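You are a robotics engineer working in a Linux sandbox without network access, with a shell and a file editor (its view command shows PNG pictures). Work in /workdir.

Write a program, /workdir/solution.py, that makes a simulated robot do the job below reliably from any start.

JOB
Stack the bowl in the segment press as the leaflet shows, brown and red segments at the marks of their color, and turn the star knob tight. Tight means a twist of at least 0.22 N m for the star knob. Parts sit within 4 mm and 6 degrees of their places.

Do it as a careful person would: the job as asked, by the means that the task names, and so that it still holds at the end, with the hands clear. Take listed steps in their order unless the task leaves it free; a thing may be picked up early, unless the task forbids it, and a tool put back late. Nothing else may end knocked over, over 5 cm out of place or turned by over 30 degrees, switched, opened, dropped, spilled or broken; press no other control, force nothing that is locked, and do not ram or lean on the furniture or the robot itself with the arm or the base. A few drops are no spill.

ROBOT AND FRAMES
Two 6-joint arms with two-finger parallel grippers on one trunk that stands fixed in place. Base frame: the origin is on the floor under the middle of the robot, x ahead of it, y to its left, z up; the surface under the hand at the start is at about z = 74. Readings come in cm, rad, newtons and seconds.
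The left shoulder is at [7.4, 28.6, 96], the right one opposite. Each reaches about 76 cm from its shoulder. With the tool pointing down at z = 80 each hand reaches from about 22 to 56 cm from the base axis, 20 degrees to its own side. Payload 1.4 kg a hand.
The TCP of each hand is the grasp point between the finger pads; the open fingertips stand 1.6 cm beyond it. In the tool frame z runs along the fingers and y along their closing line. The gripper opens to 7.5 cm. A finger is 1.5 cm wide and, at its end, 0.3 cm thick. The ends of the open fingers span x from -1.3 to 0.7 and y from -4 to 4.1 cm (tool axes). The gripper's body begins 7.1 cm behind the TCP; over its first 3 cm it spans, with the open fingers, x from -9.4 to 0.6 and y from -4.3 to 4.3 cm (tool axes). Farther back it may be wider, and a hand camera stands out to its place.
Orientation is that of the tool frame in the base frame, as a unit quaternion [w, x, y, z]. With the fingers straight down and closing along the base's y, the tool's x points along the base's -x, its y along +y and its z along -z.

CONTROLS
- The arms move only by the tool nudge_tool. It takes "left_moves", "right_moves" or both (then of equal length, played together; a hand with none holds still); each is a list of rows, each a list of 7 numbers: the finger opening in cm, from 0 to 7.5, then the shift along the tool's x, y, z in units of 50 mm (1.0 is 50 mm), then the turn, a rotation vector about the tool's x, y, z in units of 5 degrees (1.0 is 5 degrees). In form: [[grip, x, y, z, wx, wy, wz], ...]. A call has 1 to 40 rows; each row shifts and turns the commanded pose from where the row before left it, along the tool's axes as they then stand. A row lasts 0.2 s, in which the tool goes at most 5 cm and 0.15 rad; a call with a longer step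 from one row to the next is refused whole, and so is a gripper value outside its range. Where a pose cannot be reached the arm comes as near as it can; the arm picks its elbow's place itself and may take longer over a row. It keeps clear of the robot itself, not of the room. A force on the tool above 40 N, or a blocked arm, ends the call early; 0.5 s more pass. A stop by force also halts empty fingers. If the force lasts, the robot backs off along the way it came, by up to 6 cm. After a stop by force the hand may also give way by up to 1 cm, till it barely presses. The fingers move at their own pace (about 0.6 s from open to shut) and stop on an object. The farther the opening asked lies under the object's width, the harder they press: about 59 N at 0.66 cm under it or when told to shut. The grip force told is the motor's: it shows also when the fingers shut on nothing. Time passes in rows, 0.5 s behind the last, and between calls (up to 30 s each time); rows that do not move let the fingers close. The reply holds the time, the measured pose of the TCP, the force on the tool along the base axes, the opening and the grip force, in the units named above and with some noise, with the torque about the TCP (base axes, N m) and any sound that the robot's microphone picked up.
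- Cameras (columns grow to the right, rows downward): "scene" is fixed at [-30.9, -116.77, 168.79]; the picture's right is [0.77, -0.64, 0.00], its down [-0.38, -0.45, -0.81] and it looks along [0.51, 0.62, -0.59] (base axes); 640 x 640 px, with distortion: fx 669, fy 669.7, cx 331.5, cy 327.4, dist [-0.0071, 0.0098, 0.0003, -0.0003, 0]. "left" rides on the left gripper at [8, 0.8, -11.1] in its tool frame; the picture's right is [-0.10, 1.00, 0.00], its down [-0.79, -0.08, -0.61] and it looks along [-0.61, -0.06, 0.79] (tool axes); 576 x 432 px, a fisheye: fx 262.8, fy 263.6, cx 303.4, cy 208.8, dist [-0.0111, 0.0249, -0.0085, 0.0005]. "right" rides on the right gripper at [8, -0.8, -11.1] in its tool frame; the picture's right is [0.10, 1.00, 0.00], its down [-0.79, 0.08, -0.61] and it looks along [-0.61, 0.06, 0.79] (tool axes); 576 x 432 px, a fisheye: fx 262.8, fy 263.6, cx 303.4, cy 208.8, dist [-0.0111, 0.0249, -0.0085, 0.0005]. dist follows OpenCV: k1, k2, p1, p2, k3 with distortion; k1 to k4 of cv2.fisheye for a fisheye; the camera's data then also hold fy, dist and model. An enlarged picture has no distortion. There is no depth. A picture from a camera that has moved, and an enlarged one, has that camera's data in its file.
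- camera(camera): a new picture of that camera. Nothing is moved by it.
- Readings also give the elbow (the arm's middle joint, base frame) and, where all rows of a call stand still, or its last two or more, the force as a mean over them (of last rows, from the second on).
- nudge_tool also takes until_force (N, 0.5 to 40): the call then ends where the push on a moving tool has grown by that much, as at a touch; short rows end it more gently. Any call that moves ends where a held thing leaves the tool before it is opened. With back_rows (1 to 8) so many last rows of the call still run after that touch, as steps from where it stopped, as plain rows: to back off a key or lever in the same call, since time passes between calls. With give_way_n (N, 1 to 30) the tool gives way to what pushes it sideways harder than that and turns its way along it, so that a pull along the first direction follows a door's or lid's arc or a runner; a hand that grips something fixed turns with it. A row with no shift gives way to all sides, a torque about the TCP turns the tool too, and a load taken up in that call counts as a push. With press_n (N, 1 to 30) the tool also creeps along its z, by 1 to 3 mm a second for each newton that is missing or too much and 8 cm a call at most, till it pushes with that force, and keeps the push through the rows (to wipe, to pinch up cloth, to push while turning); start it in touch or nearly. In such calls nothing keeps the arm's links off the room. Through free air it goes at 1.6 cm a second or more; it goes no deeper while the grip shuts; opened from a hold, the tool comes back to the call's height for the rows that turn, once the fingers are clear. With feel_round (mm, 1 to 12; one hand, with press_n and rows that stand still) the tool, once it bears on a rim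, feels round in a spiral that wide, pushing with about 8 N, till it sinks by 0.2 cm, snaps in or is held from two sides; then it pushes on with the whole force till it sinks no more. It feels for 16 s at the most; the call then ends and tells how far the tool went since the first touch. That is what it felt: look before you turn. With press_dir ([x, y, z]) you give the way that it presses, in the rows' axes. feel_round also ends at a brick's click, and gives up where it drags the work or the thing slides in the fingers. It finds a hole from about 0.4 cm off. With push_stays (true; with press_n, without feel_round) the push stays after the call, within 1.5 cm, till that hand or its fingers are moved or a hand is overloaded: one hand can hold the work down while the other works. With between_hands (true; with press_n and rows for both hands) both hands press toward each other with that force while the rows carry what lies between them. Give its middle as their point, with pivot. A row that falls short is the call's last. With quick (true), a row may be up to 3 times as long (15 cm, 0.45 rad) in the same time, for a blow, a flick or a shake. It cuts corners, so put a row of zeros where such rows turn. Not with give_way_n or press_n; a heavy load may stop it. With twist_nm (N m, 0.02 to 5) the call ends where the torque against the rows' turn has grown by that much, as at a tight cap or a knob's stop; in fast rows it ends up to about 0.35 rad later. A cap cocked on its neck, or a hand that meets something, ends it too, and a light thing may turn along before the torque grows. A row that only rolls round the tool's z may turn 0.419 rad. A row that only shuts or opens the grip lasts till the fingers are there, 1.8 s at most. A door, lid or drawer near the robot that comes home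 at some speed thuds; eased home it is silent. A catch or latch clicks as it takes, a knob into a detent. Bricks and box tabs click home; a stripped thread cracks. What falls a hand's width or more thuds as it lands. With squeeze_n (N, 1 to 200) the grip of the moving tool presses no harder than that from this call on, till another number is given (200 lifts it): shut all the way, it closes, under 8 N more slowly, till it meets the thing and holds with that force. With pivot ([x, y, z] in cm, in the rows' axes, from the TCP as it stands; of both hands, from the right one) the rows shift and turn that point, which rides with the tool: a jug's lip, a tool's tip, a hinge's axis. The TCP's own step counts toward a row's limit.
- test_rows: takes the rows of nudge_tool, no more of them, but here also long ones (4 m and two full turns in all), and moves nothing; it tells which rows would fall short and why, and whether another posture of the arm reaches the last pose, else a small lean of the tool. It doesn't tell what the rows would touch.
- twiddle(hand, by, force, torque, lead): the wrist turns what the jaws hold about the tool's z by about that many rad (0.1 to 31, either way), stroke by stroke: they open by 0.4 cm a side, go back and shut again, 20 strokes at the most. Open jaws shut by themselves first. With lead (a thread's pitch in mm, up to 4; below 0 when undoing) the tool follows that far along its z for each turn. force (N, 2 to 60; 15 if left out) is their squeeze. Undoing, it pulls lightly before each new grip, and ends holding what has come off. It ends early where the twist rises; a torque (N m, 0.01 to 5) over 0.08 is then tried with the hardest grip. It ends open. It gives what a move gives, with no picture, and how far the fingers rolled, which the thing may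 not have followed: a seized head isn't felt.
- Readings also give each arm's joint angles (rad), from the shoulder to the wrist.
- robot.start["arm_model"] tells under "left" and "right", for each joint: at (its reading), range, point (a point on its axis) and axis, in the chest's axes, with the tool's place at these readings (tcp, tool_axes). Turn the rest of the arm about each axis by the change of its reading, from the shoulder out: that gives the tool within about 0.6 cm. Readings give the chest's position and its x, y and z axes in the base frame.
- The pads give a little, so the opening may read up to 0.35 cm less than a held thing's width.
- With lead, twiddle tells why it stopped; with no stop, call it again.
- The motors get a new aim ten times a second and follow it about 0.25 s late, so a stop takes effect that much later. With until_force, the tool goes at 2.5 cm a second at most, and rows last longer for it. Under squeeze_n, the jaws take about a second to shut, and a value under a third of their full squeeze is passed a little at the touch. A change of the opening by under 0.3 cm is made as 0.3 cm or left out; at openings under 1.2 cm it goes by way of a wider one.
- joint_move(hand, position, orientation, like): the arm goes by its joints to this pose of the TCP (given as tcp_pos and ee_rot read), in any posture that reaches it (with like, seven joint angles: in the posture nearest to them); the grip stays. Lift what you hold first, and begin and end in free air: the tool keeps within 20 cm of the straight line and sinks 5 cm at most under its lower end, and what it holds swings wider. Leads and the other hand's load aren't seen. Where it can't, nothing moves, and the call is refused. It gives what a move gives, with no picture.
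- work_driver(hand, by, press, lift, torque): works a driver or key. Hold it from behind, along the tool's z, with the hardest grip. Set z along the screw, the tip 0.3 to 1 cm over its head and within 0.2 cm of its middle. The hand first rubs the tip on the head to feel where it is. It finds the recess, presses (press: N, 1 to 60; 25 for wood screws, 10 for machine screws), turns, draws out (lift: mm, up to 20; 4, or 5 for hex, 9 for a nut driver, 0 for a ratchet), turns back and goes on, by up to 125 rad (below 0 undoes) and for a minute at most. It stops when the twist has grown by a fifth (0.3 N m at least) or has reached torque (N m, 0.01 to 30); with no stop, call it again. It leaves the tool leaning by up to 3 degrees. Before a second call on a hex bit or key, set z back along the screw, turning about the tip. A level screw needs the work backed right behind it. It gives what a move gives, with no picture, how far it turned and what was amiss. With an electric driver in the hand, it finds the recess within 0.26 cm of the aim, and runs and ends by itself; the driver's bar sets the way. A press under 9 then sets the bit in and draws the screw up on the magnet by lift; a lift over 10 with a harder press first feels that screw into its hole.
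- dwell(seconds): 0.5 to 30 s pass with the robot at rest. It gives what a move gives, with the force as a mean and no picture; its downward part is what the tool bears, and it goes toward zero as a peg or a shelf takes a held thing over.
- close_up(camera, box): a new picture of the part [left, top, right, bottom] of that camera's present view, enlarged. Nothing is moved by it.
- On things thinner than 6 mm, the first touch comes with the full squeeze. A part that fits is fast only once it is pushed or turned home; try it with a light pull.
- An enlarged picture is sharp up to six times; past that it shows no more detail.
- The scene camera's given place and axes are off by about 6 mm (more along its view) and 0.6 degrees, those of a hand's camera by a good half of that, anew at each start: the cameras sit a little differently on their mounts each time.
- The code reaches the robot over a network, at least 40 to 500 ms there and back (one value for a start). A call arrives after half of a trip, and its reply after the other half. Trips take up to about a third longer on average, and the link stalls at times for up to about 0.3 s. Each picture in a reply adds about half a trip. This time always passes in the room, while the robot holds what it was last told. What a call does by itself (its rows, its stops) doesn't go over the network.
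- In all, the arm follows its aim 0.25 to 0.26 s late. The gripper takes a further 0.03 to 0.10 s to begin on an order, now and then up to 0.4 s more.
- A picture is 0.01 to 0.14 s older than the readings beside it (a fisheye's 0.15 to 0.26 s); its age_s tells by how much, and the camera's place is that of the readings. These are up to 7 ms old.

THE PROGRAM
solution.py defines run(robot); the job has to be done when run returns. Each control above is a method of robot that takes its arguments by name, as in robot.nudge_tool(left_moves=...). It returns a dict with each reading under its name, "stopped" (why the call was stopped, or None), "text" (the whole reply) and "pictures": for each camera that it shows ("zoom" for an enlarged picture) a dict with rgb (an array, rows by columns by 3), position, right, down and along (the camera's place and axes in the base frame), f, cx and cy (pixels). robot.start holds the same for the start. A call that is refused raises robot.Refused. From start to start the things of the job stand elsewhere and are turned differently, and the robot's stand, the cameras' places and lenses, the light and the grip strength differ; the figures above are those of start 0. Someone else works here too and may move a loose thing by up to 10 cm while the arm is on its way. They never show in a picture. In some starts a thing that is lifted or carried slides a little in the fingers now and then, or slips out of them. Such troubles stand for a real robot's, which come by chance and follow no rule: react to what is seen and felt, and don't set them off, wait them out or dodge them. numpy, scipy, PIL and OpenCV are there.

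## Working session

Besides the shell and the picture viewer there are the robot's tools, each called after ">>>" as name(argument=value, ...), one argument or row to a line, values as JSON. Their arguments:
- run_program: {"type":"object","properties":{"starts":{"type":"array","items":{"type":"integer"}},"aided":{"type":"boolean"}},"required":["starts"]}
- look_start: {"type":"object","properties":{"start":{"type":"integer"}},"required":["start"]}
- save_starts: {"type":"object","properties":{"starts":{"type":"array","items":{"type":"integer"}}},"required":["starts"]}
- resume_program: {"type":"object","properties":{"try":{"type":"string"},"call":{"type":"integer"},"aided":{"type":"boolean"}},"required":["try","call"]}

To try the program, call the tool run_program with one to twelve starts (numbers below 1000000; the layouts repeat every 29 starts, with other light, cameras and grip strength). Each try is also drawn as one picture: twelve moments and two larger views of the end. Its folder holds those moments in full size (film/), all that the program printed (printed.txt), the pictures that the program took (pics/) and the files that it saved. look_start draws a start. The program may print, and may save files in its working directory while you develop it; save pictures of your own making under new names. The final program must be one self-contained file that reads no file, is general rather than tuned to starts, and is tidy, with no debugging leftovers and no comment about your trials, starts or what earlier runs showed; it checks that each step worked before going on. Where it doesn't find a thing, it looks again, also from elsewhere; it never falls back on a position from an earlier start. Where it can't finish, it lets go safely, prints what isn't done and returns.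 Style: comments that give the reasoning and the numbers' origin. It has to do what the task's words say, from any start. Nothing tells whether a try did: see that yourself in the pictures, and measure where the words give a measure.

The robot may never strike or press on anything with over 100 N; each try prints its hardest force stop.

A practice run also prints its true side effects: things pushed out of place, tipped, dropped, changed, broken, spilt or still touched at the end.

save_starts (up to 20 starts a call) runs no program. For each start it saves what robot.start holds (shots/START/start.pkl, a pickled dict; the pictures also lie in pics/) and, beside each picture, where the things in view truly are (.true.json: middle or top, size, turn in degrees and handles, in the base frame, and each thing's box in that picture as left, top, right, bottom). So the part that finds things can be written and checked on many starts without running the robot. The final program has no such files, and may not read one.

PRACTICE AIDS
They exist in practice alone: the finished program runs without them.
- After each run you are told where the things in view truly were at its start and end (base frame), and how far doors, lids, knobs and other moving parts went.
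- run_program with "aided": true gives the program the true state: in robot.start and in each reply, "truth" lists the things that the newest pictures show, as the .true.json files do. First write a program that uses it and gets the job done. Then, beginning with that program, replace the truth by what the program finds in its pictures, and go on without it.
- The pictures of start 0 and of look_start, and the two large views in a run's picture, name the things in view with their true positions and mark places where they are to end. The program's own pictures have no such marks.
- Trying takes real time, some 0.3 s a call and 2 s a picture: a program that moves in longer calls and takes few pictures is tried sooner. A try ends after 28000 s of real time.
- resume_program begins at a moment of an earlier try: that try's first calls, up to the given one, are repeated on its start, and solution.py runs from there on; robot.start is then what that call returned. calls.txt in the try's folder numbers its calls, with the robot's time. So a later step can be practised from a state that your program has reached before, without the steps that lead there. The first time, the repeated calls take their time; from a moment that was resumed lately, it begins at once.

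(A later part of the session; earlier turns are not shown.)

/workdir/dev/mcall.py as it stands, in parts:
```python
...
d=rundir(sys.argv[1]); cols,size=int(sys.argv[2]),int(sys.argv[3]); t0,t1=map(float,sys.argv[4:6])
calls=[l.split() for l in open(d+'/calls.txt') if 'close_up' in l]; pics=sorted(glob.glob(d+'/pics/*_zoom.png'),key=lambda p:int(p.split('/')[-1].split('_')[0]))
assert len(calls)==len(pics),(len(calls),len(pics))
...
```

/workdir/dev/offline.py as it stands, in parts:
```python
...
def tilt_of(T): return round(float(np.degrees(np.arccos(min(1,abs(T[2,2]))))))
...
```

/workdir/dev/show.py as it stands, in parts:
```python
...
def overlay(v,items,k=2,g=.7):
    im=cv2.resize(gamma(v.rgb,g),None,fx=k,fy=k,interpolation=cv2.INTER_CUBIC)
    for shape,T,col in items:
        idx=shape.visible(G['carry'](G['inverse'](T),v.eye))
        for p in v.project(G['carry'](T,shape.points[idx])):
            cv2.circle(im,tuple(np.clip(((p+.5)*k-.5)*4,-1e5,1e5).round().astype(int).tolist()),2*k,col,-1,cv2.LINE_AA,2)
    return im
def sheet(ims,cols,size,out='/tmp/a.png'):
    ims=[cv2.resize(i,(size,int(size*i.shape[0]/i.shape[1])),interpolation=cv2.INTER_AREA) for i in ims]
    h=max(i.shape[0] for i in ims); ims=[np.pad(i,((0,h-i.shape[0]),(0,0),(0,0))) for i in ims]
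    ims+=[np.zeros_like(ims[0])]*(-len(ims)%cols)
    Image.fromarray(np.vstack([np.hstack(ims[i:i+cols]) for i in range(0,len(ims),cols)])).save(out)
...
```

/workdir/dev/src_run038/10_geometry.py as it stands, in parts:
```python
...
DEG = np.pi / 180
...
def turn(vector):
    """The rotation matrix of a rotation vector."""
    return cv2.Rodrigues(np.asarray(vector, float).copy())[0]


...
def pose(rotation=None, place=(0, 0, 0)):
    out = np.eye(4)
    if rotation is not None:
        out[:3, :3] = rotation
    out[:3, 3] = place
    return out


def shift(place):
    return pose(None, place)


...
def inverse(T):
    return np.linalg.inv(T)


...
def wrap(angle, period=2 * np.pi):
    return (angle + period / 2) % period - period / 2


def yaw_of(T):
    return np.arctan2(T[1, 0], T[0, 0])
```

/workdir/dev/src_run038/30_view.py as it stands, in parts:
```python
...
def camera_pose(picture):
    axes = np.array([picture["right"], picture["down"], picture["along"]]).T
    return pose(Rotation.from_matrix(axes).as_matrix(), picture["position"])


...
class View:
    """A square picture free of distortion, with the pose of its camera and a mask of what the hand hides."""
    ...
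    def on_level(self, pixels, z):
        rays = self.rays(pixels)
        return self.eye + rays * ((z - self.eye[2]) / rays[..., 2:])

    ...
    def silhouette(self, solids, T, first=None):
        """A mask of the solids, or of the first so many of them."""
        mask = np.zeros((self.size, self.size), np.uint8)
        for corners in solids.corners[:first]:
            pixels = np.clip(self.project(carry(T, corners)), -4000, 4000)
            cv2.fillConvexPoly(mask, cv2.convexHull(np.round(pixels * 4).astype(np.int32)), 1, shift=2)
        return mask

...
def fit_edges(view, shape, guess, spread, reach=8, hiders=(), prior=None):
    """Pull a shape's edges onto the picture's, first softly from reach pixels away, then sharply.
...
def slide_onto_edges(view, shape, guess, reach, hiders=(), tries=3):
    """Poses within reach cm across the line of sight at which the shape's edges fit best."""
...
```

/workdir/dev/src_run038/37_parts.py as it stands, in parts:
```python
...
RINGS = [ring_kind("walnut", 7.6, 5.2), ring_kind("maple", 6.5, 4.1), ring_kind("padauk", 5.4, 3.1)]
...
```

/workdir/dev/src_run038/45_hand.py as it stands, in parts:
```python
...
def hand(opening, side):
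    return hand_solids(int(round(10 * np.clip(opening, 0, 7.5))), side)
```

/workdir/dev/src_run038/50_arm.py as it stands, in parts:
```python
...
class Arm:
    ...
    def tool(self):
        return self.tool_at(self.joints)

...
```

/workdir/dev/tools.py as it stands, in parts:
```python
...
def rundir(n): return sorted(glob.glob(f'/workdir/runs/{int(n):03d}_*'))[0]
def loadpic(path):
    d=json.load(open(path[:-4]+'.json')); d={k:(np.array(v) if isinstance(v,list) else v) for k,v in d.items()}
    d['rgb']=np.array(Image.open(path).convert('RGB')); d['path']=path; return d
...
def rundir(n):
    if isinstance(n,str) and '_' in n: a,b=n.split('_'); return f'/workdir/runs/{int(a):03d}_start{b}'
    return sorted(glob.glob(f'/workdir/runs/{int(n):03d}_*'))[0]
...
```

View /tmp/a.png

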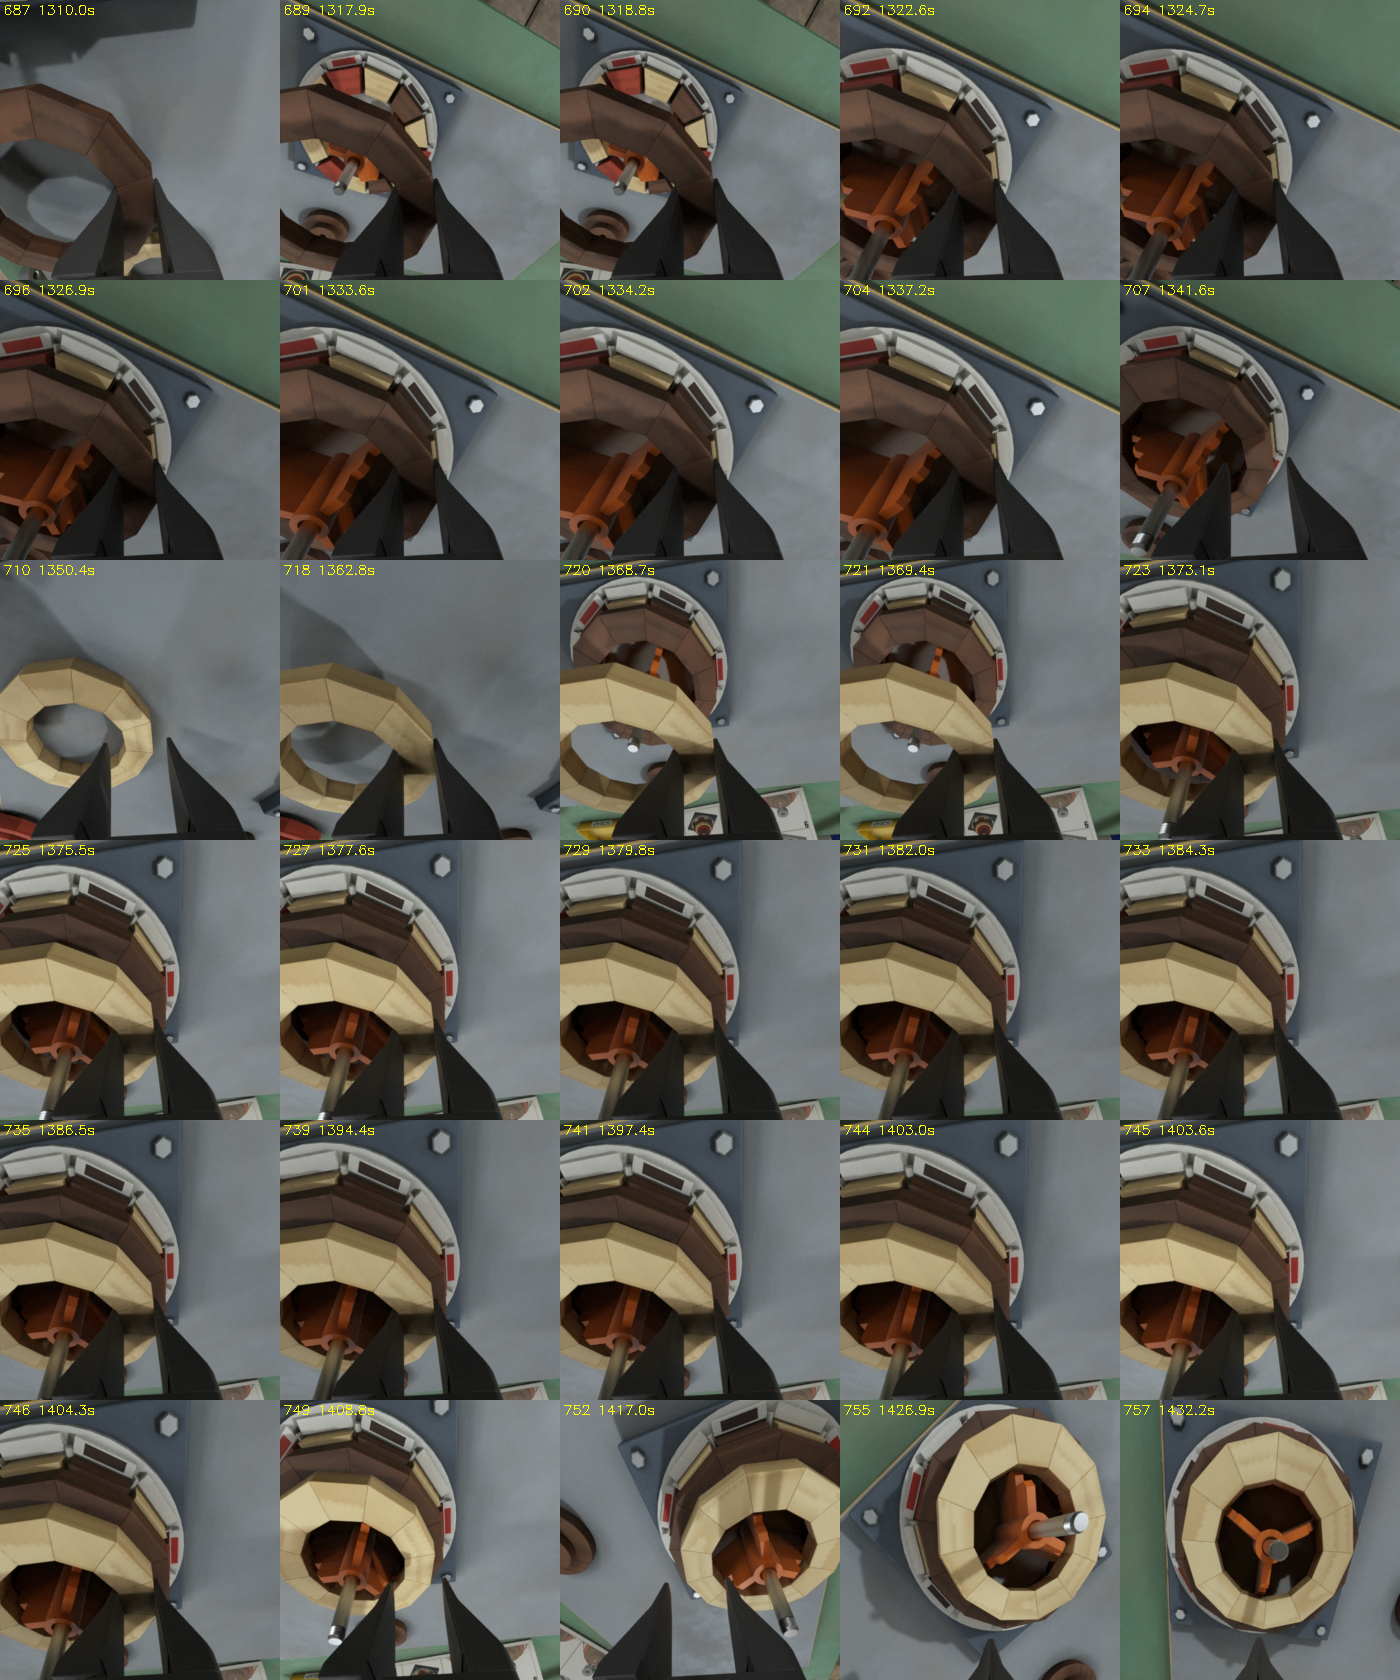

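```bash
cd /workdir/dev; sed -n 1,94p src/30_view*; sed -n 200,300p src/50_arm*; cat show.py | head -60; ls ../runs/038_start326/pics | sed -n 560,566p; cat ../runs/038_start326/pics/$(ls ../runs/038_start326/pics | grep json | sed -n 283p)
```

```text
# ---------------------------------------------------------------------------------------------
# Pictures, and fitting a shape's edges to them.
# ---------------------------------------------------------------------------------------------
def camera_pose(picture):
    axes = np.array([picture["right"], picture["down"], picture["along"]]).T
    return pose(Rotation.from_matrix(axes).as_matrix(), picture["position"])


# Each material's colours lie along a line in (ln R/G, ln G/B), with the grey of the board at zero.
HUES = {"grey": (-0.02, -0.02, 0.04, 0.03), "green": (-0.22, 0.18, -0.14, 0.22), "maple": (0.05, 0.19, 0.26, 0.5),
        "walnut": (0.19, 0.1, 0.41, 0.35), "padauk": (0.58, 0.12, 1.0, 0.38), "orange": (0.56, 0.48, 0.83, 1.2),
        "yellow": (0.12, 0.85, 0.25, 1.5)}


def hue_table():
    grid = np.stack(np.mgrid[:256, :256], -1) / 100 - 0.6
    distances = []
    for line in HUES.values():
        start, span = np.array(line[:2]), np.subtract(line[2:], line[:2])
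        share = np.clip((grid - start) @ span / (span @ span), 0, 1)
        distances.append(np.linalg.norm(grid - start - share[..., None] * span, axis=-1))
    return np.argmin(distances, 0)


HUE_TABLE = hue_table()


def chroma(rgb, grey):
    logs = np.log((rgb + np.float32(4)) / np.asarray(grey, np.float32))
    return logs[..., :2] - logs[..., 1:]


class View:
    """A square picture free of distortion, with the pose of its camera and a mask of what the hand hides."""

    def __init__(self, rgb, f, centre, camera, grey):
        self.rgb, self.f, self.centre, self.pose, self.grey = rgb, float(f), np.array(centre, float), camera, grey
        self.size = rgb.shape[0]
        self.blind = np.zeros(rgb.shape[:2], np.uint8)
        self.maps = {}

    def smooth(self):
        return cv2.GaussianBlur(self.rgb.astype(np.float32), (0, 0), 1.2)

    def slopes(self):
        """Slopes relative to the brightness around, so that a contrast is the same in light and in shade
        (the 14 keeps the grain in black down), split into brightness and two colour parts."""
        around = cv2.blur(cv2.blur(self.smooth, (13, 13)), (13, 13)) + 14
        mix = np.array([[1 / 3, 1 / 3, 1 / 3], [1.3, -1.3, 0], [0, 1.3, -1.3]], np.float32)
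        return [cv2.transform(cv2.Sobel(self.smooth, -1, *order, scale=1 / 8) / around, mix)
                for order in ((1, 0), (0, 1))]

    def hues(self):
        index = np.clip((chroma(self.smooth, self.grey) + 0.6) * 100, 0, 255).astype(np.uint8)
        hues, number = HUE_TABLE[index[..., 0], index[..., 1]], list(HUES).index
        # Where its red is clipped, padauk takes on the hue of walnut, which is too dark to be clipped itself.
        return np.where((hues == number("walnut")) & (self.smooth[..., 0] > 250), number("padauk"), hues)

    def mask(self, colour):
        return self.hues == list(HUES).index(colour)

    def burnt(self, colour):
        """The pixels that may have a colour but are too bright to show it: maple, if the board is nearly white."""
        return (self.smooth[..., 1] > 243) & (colour == "maple" and self.grey[1] > 190)

    def edge_map(self, sector, width):
        """From 0 to 1, whether an edge with one of eight directions passes within about width pixels."""
        if (sector, width) not in self.maps:
            nx, ny = float(np.cos(sector * np.pi / 8)), float(np.sin(sector * np.pi / 8))
            dx, dy = self.slopes
            power = np.maximum(np.square(dx * nx + dy * ny).sum(-1) - 2 * np.square(dy * nx - dx * ny).sum(-1), 0)
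            strength = np.where(self.blind > 0, 0.3, power / (power + 0.03 ** 2)).astype(np.float32)
            self.maps[sector, width] = cv2.blur(cv2.dilate(strength, np.ones((width, width))), (width, width))
        return self.maps[sector, width]

    def towards(self, point, radius, scale):
        """The view of a camera in the same place that looks straight at a point, at scale pixels per cm."""
        size, distance = int(2 * radius * scale) + 1, norm(point - self.eye)
        camera = pose(turn_onto(self.pose[:3, 2], unit(point - self.eye)) @ self.pose[:3, :3], self.eye)
        part = View(np.zeros((size, size, 3)), scale * distance, [size // 2] * 2, camera, self.grey)
        pixels = self.project(self.eye + 10 * part.rays(np.stack(np.mgrid[:size, :size][::-1], -1)))
        shrink = self.scale(point) / scale
        source = cv2.GaussianBlur(self.rgb, (0, 0), 0.4 * shrink) if shrink > 1.5 else self.rgb
        part.rgb = cv2.remap(source, pixels.astype(np.float32), None, cv2.INTER_LINEAR, None, cv2.BORDER_REPLICATE)
        part.blind = (~self.shows(pixels, 1)).astype(np.uint8)
        return part

    @property
    def eye(self):
        return self.pose[:3, 3]

        view.blind = cv2.dilate(view.silhouette(hand(self.opening, self.side), self.tool, 9), np.ones((7, 7)))
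        view.arm, view.readings = self, (self.read, self.aim)
        return view

    def look_round(self):
        """A wide picture of what lies under and round the fingers."""
        return self.window([-0.68, -1.0], [0.68, 0.36])

    def look(self, points, least=0.2):
        """An enlarged picture of some points."""
        local = carry(inverse(self.camera), points)
        slopes = np.clip(local[:, :2] / np.maximum(local[:, 2:], 1), [-1.5, -1.05], [1.5, 0.4])
        middle, half = (slopes.min(0) + slopes.max(0)) / 2, max(np.ptp(slopes, axis=0).max(), least) / 2
        return self.window(middle - half, middle + half)

    def look_at(self, point, radius):
        return self.look([point + polar(radius, angle) for angle in POCKETS])

    def find_mount(self):
        """Find how the camera sits on the hand from the outline of the fingers, which must be empty."""
        view = self.window([-0.55, -0.55], [0.55, 0.55])
        view.pose, view.blind = self.mount, np.zeros_like(view.blind)
        shape, spread = finger_outline(self.opening), [0.5, 0.3, 0.5, 0.005, 0.005, 0.005]
        fit = max((fit_edges(view, shape, T, spread, 20, prior=np.eye(4))
                   for T in slide_onto_edges(view, shape, np.eye(4), 0.7)), key=lambda fit: fit.match)
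        if fit.match > 0.7:
            self.mount = inverse(fit.pose) @ self.mount
        return fit.match > 0.7


class Gauge:
    """A Kalman filter over the errors of both arms and the press's x, y and yaw, fed with views of the press."""

    def __init__(self, arms):
        # Offsets that add up to the stated 2 to 6 degrees; the first joint has by far the most play.
        mean = [0, 0, -0.015, -0.015, 0, 0, -0.6, 0, 0.3, 0.33, 0.04, 0.03, 0.08, 0.08, 0.1]
        spread = [0.015, 0.01, 0.015, 0.04, 0.035, 0.045, 1.2, 0.4, 0.3, 0.1, 0.03, 0.03, 0.06, 0.06, 0.06]
        self.arms, self.state = arms, np.r_[mean, mean, 0, 0, 0]
        self.covariance = np.diag(np.square(np.r_[spread, spread, 1, 1, 1]))
        for number, arm in enumerate(arms):
            arm.errors = self.state[15 * number:15 * number + 15]

    @property
    def press(self):
        return pose(turn(Z * self.state[32]), [self.state[30], self.state[31], BOARD])

    def forget_press(self, T):
        self.state[30:] = T[0, 3], T[1, 3], yaw_of(T)
        self.covariance[30:], self.covariance[:, 30:] = 0, 0
        self.covariance[30:, 30:] = np.diag([25, 25, 0.1])

    def pin(self):
        """Declare the press's pose exact. Pictures tell only how the arms stand to it, so all three could
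        otherwise drift away together from the map of the board."""
        self.take(np.eye(33)[30:], 1e-8 * np.eye(3), np.zeros(3), 1)

    def slopes(self, arm, point):
        """How a pose that the arm's camera sees at a point moves with the state, and how far it strays besides."""
        lever, H, first = np.eye(6), np.zeros((6, 33)), 15 * self.arms.index(arm)
        lever[:3, 3:] = np.cross(point - arm.tool[:3, 3], np.eye(3))
        J = lever @ arm.chain.jacobian(arm.joints)
        H[:, first:first + 15] = np.c_[J, np.eye(6)[:, :3], -J * (arm.aim - arm.read)]
        # What this model of an arm leaves unexplained is about 0.8 mm and 0.2 degrees at the tool.
        return H, lever @ np.diag([0.08 ** 2] * 3 + [0.0035 ** 2] * 3) @ lever.T

    def take(self, H, noise, miss, gate):
        """One step of the filter, unless the measurement is too unlikely. Returns whether it was taken."""
        weight = np.linalg.inv(H @ self.covariance @ H.T + noise)
        likely = miss @ weight @ miss < gate
        if likely:
            gain = self.covariance @ H.T @ weight
            self.state += gain @ miss
            self.covariance -= gain @ H @ self.covariance
        return likely

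    def update(self, arm, view, fit):
        """Take in a fit of the press to a view that the arm has just taken; both move to the new camera pose."""
        seen = inverse(view.pose) @ fit.pose
        T = arm.camera @ seen
        H, noise = self.slopes(arm, T[:3, 3])
        H[[0, 1, 5], [30, 31, 32]] = -1
        noise += np.linalg.inv(fit.information + 1e-3 * np.eye(6))
        if not self.take(H, noise, gap(T, self.press), 60):  # it may have been moved
            self.forget_press(T)
            self.take(H, noise, gap(T, self.press), 100)
        view.pose, fit.pose = arm.camera, arm.camera @ seen

    def level(self, arm, view, fit, height):
        """Take in that a part seen from close by has its middle at a known height. Its size tells that to 1.5 mm."""
        seen = inverse(view.pose) @ fit.pose
        T = arm.camera @ seen
        H, noise = self.slopes(arm, T[:3, 3])
        self.take(H[2:3], noise[2:3, 2:3] + 0.15 ** 2, np.array([height - T[2, 3]]), 16)
        view.pose, fit.pose = arm.camera, arm.camera @ seen
"""python3 show.py RUN cols size [raw] [crop=x0,y0,x1,y1] z1 z2 .. -> /tmp/a.png with the logged fits drawn"""
import sys; sys.path.insert(0,'/workdir/dev')
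from tools import *
G={}; loadsrc(G)
KINDS={k.name:k for k in G['STOCK']}
def getview(run,n,L=None,z=None):
    L=L or runlog(run); z=z or zoompaths(run); l=[l for l in L if l['what']=='view' and l['zoom']==n][0]
    d=loadpic(z[n]); v=G['View'](d['rgb'],d['f'],[d['cx'],d['cy']],l['pose'],l['grey']); v.log=l; v.number=n
    v.blind=cv2.dilate(v.silhouette(G['hand'](l['opening'],l['side']),l['tool'],9),np.ones((7,7)))
    return v
def overlay(v,items,k=2,g=.7):
    im=cv2.resize(gamma(v.rgb,g),None,fx=k,fy=k,interpolation=cv2.INTER_CUBIC)
    for shape,T,col in items:
        idx=shape.visible(G['carry'](G['inverse'](T),v.eye))
        for p in v.project(G['carry'](T,shape.points[idx])):
            cv2.circle(im,tuple(np.clip(((p+.5)*k-.5)*4,-1e5,1e5).round().astype(int).tolist()),2*k,col,-1,cv2.LINE_AA,2)
    return im
def sheet(ims,cols,size,out='/tmp/a.png'):
    ims=[cv2.resize(i,(size,int(size*i.shape[0]/i.shape[1])),interpolation=cv2.INTER_AREA) for i in ims]
    h=max(i.shape[0] for i in ims); ims=[np.pad(i,((0,h-i.shape[0]),(0,0),(0,0))) for i in ims]
    ims+=[np.zeros_like(ims[0])]*(-len(ims)%cols)
    Image.fromarray(np.vstack([np.hstack(ims[i:i+cols]) for i in range(0,len(ims),cols)])).save(out)
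if __name__=='__main__':
    run,cols,size=sys.argv[1],int(sys.argv[2]),int(sys.argv[3]); L=runlog(run); z=zoompaths(run); ims=[]; raw=False; crop=None
    for a in sys.argv[4:]:
        if a in('raw','fit'): raw=a=='raw'; continue
        if a.startswith('crop='): crop=[int(x) for x in a[5:].split(',')] if a[5:] else None; continue
        n=int(a); v=getview(run,n,L,z)
        items=[] if raw else [((G['PRESS'] if f['kind']=='press' else KINDS[f['kind']].shape),v.pose@f['pose'],{'press':(0,255,255),'held':(255,0,255)}.get(f['tag'],(0,255,0))) for f in L if f['what']=='fit' and f['zoom']==n and f['pose'] is not None]
        k=2 if not crop else 3
        im=overlay(v,items,k)
        if crop: im=np.ascontiguousarray(im[crop[1]*k:crop[3]*k,crop[0]*k:crop[2]*k])
        cv2.putText(im,a,(8,40),0,1.3,(255,255,0),3); ims.append(im)
    sheet(ims,cols,size)
733_zoom.png
741_zoom.json
741_zoom.png
743_zoom.json
743_zoom.png
744_zoom.json
744_zoom.png
{"position": [27.86, 32.26, 105.67], "right": [-0.3944, 0.9187, 0.02], "down": [0.7502, 0.3094, 0.5844], "along": [0.5307, 0.2455, -0.8112], "f": 426.1, "cx": 287.8, "cy": 422.4, "age_s": 0.208}
```

```bash
cd /workdir/dev; cat > plain.py <<'E'
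"""views of a run made without the hook: pv(run, call)"""
from offline import *
import json
def pv(run,call,grey=None):
    d=rundir(run); calls=[int(l.split()[0]) for l in open(d+'/calls.txt') if 'close_up' in l]
    pics=sorted(glob.glob(d+'/pics/*_zoom.png'),key=lambda p:int(p.split('/')[-1].split('_')[0]))
    p=loadpic(pics[calls.index(call)]); return View(p['rgb'],p['f'],[p['cx'],p['cy']],camera_pose(p),np.array(grey if grey is not None else [140.,140,140]))
E
cat > t_326.py <<'E'
from plain import *
run='38_326'; K=RINGS[1]; ims=[]
v=pv(run,710); grey=np.median(v.rgb[200:400,400:550].reshape(-1,3),0)+4; print(grey); v.grey=grey
mount=pose(np.array([[-0.10,1.0,0],[-.79,-.08,-.61],[-.61,-.06,.79]]).T,[8,.8,-11.1]); mount[:3,:3]=Rotation.from_matrix(mount[:3,:3]).as_matrix()
def blind(v,op): v.blind=cv2.dilate(v.silhouette(hand(op,'left'),v.pose@inverse(mount),9),np.ones((15,15)))
blind(v,4.2)
c=[]
for yaw in range(0,30,3):
    T0=pose(turn(Z*yaw*DEG),v.on_level(np.array([150.,360]),76.45))
    for T in slide_onto_edges(v,K.shape,T0,2,(),2):
        f=fit_edges(v,K.shape,fit_edges(v,K.shape,T,[1.5,1.5,1.5,.1,.1,.05],14).pose,[1.5,1.5,1.5,.1,.1,.05],6); c.append(f)
for f in sorted(c,key=lambda f:-f.match)[::2]:
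    print(round(f.match,2),f.pose[:3,3],round(wrap(yaw_of(f.pose),30*DEG)/DEG,1),tilt_of(f.pose),'rel tool',round(wrap(yaw_of(f.pose)-yaw_of(v.pose@inverse(mount)),30*DEG)/DEG,1))
f=max(c,key=lambda f:f.match); ims.append(overlay(v,[(K.shape,f.pose,(0,255,0))],1))
for call in (718,721,744):
    v=pv(run,call,grey); blind(v,2.4); tool=v.pose@inverse(mount); c=[]
    for yaw in range(-15,15,3):
      for side in (1,-1):
        pads=tool@shift(Z*1.1); T0=pose(turn(Z*(yaw_of(tool)+yaw*DEG)),pads[:3,3]); T0=T0@shift(side*Y*5.3)
        for T in slide_onto_edges(v,K.shape,T0,1.5,(),2):
            c.append(fit_edges(v,K.shape,fit_edges(v,K.shape,T,[.6,.6,.6,.1,.1,.05],14).pose,[.6,.6,.6,.1,.1,.05],6))
    print(call, 'tool lean',tilt_of(tool))
    for f in sorted(c,key=lambda f:-f.match)[:8]:
        print('  ',round(f.match,2),f.count,(inverse(tool)@f.pose)[:3,3],tilt_of(f.pose),'rel tool',round(wrap(yaw_of(f.pose)-yaw_of(tool),30*DEG)/DEG,1))
    f=max(c,key=lambda f:f.match); ims.append(overlay(v,[(K.shape,f.pose,(0,255,0))],1))
sheet(ims,2,576)
E
python3 t_326.py
```

```text
[116. 123. 126.]
0.88 [45.529 -5.113 76.042] 1.6 2 rel tool 1.0
0.88 [45.529 -5.113 76.042] 1.6 2 rel tool 1.0
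0.88 [45.529 -5.113 76.042] 1.6 2 rel tool 1.0
0.87 [45.529 -5.113 76.042] 1.6 2 rel tool 1.0
0.87 [45.529 -5.113 76.042] 1.6 2 rel tool 1.0
0.87 [45.529 -5.113 76.042] 1.6 2 rel tool 1.0
0.87 [45.529 -5.113 76.042] 1.6 2 rel tool 1.0
0.87 [45.53  -5.113 76.042] 1.5 2 rel tool 0.9
0.8 [45.513 -5.108 76.056] 2.7 2 rel tool 2.1
0.65 [45.502 -5.118 76.066] 0.4 2 rel tool -0.1
718 tool lean 9
   0.81 333 [-0.571 -5.535  1.446] 3 rel tool 2.2
   0.81 333 [-0.571 -5.535  1.446] 3 rel tool 2.2
   0.81 333 [-0.571 -5.535  1.445] 3 rel tool 2.2
   0.81 333 [-0.571 -5.535  1.446] 3 rel tool 2.2
   0.81 334 [-0.571 -5.535  1.445] 3 rel tool 2.2
   0.81 334 [-0.571 -5.535  1.446] 3 rel tool 2.2
   0.38 321 [-0.131 -5.268  1.333] 2 rel tool 2.5
   0.38 321 [-0.131 -5.269  1.334] 2 rel tool 2.5
721 tool lean 8
   0.8 331 [-0.562 -5.53   1.441] 3 rel tool 1.5
   0.79 323 [-0.562 -5.531  1.443] 3 rel tool 1.5
   0.79 323 [-0.562 -5.531  1.443] 3 rel tool 1.5
   0.79 323 [-0.562 -5.531  1.443] 3 rel tool 1.5
   0.78 323 [-0.562 -5.531  1.443] 3 rel tool 1.5
   0.78 323 [-0.562 -5.531  1.443] 3 rel tool 1.5
   0.78 323 [-0.562 -5.531  1.443] 3 rel tool 1.5
   0.78 323 [-0.562 -5.531  1.443] 3 rel tool 1.5
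744 tool lean 9
   0.6 323 [-0.55  -5.522  1.452] 2 rel tool 1.4
   0.6 323 [-0.55  -5.522  1.452] 2 rel tool 1.4
   0.6 323 [-0.55  -5.522  1.452] 2 rel tool 1.4
   0.6 323 [-0.55  -5.522  1.452] 2 rel tool 1.4
   0.6 323 [-0.55  -5.522  1.452] 2 rel tool 1.4
   0.6 323 [-0.55  -5.522  1.452] 2 rel tool 1.4
   0.6 330 [-0.546 -5.515  1.442] 2 rel tool 2.0
   0.58 330 [-0.546 -5.515  1.443] 2 rel tool 2.0
```

```bash
cd /workdir; md5sum solution.py; wc -l solution.py dev/src/*; ls; ls dev
```

```text
11f5f6862d2cc8d731a40660918fa508  solution.py
  2607 solution.py
    96 dev/src/10_geometry.py
   126 dev/src/20_shapes.py
   259 dev/src/30_view.py
    94 dev/src/35_press.py
   126 dev/src/37_parts.py
   308 dev/src/38_find.py
   104 dev/src/40_chain.py
    39 dev/src/45_hand.py
   293 dev/src/50_arm.py
   157 dev/src/55_room.py
   223 dev/src/60_plan.py
   306 dev/src/70_sight.py
   473 dev/src/80_job.py
  5211 total
dev
pics
runs
shots
solution.py
start0
ba.py
base0.py
both.sh
brief.sh
build.py
calibrated.pkl
cam0.py
crops.py
exp1.py
exp2.py
exp_enter.py
fingerfit.py
hook.py
hook0.py
kin0.py
mcall.py
mont.py
mounts.pkl
offline.py
opt_rod.py
opt_survey.py
partfit.py
plain.py
pressfit.py
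replay.py
res_data.py
resume.py
show.py
sightings.pkl
src
src_run013
src_run017
src_run020
src_run022
src_run025
src_run027
src_run029
src_run030
src_run036
src_run038
t_326.py
t_bias.py
t_cal.py
t_cal2.py
t_cal3.py
t_case.py
t_clip.py
t_col.py
t_dbg.py
t_depth.py
t_depth2.py
t_depth3.py
t_drift.py
t_drift2.py
t_expo.py
t_find.py
t_flip.py
t_follow.py
t_free.py
t_grey.py
t_guess.py
t_hand.py
t_held.py
t_held2.py
t_hook2.py
t_hook3.py
t_knob.py
t_knob2.py
t_knob3.py
t_left.py
t_map.py
t_parts.py
t_pin.py
t_plan.py
t_plans.py
t_plays.py
t_press.py
t_refit.py
t_release.py
t_route.py
t_scan.py
t_scan2.py
t_seat.py
t_seepress.py
t_shelf.py
t_stalls.py
t_trunk.py
t_truth.py
t_wash.py
t_why.py
tools.py
w_world.py
```

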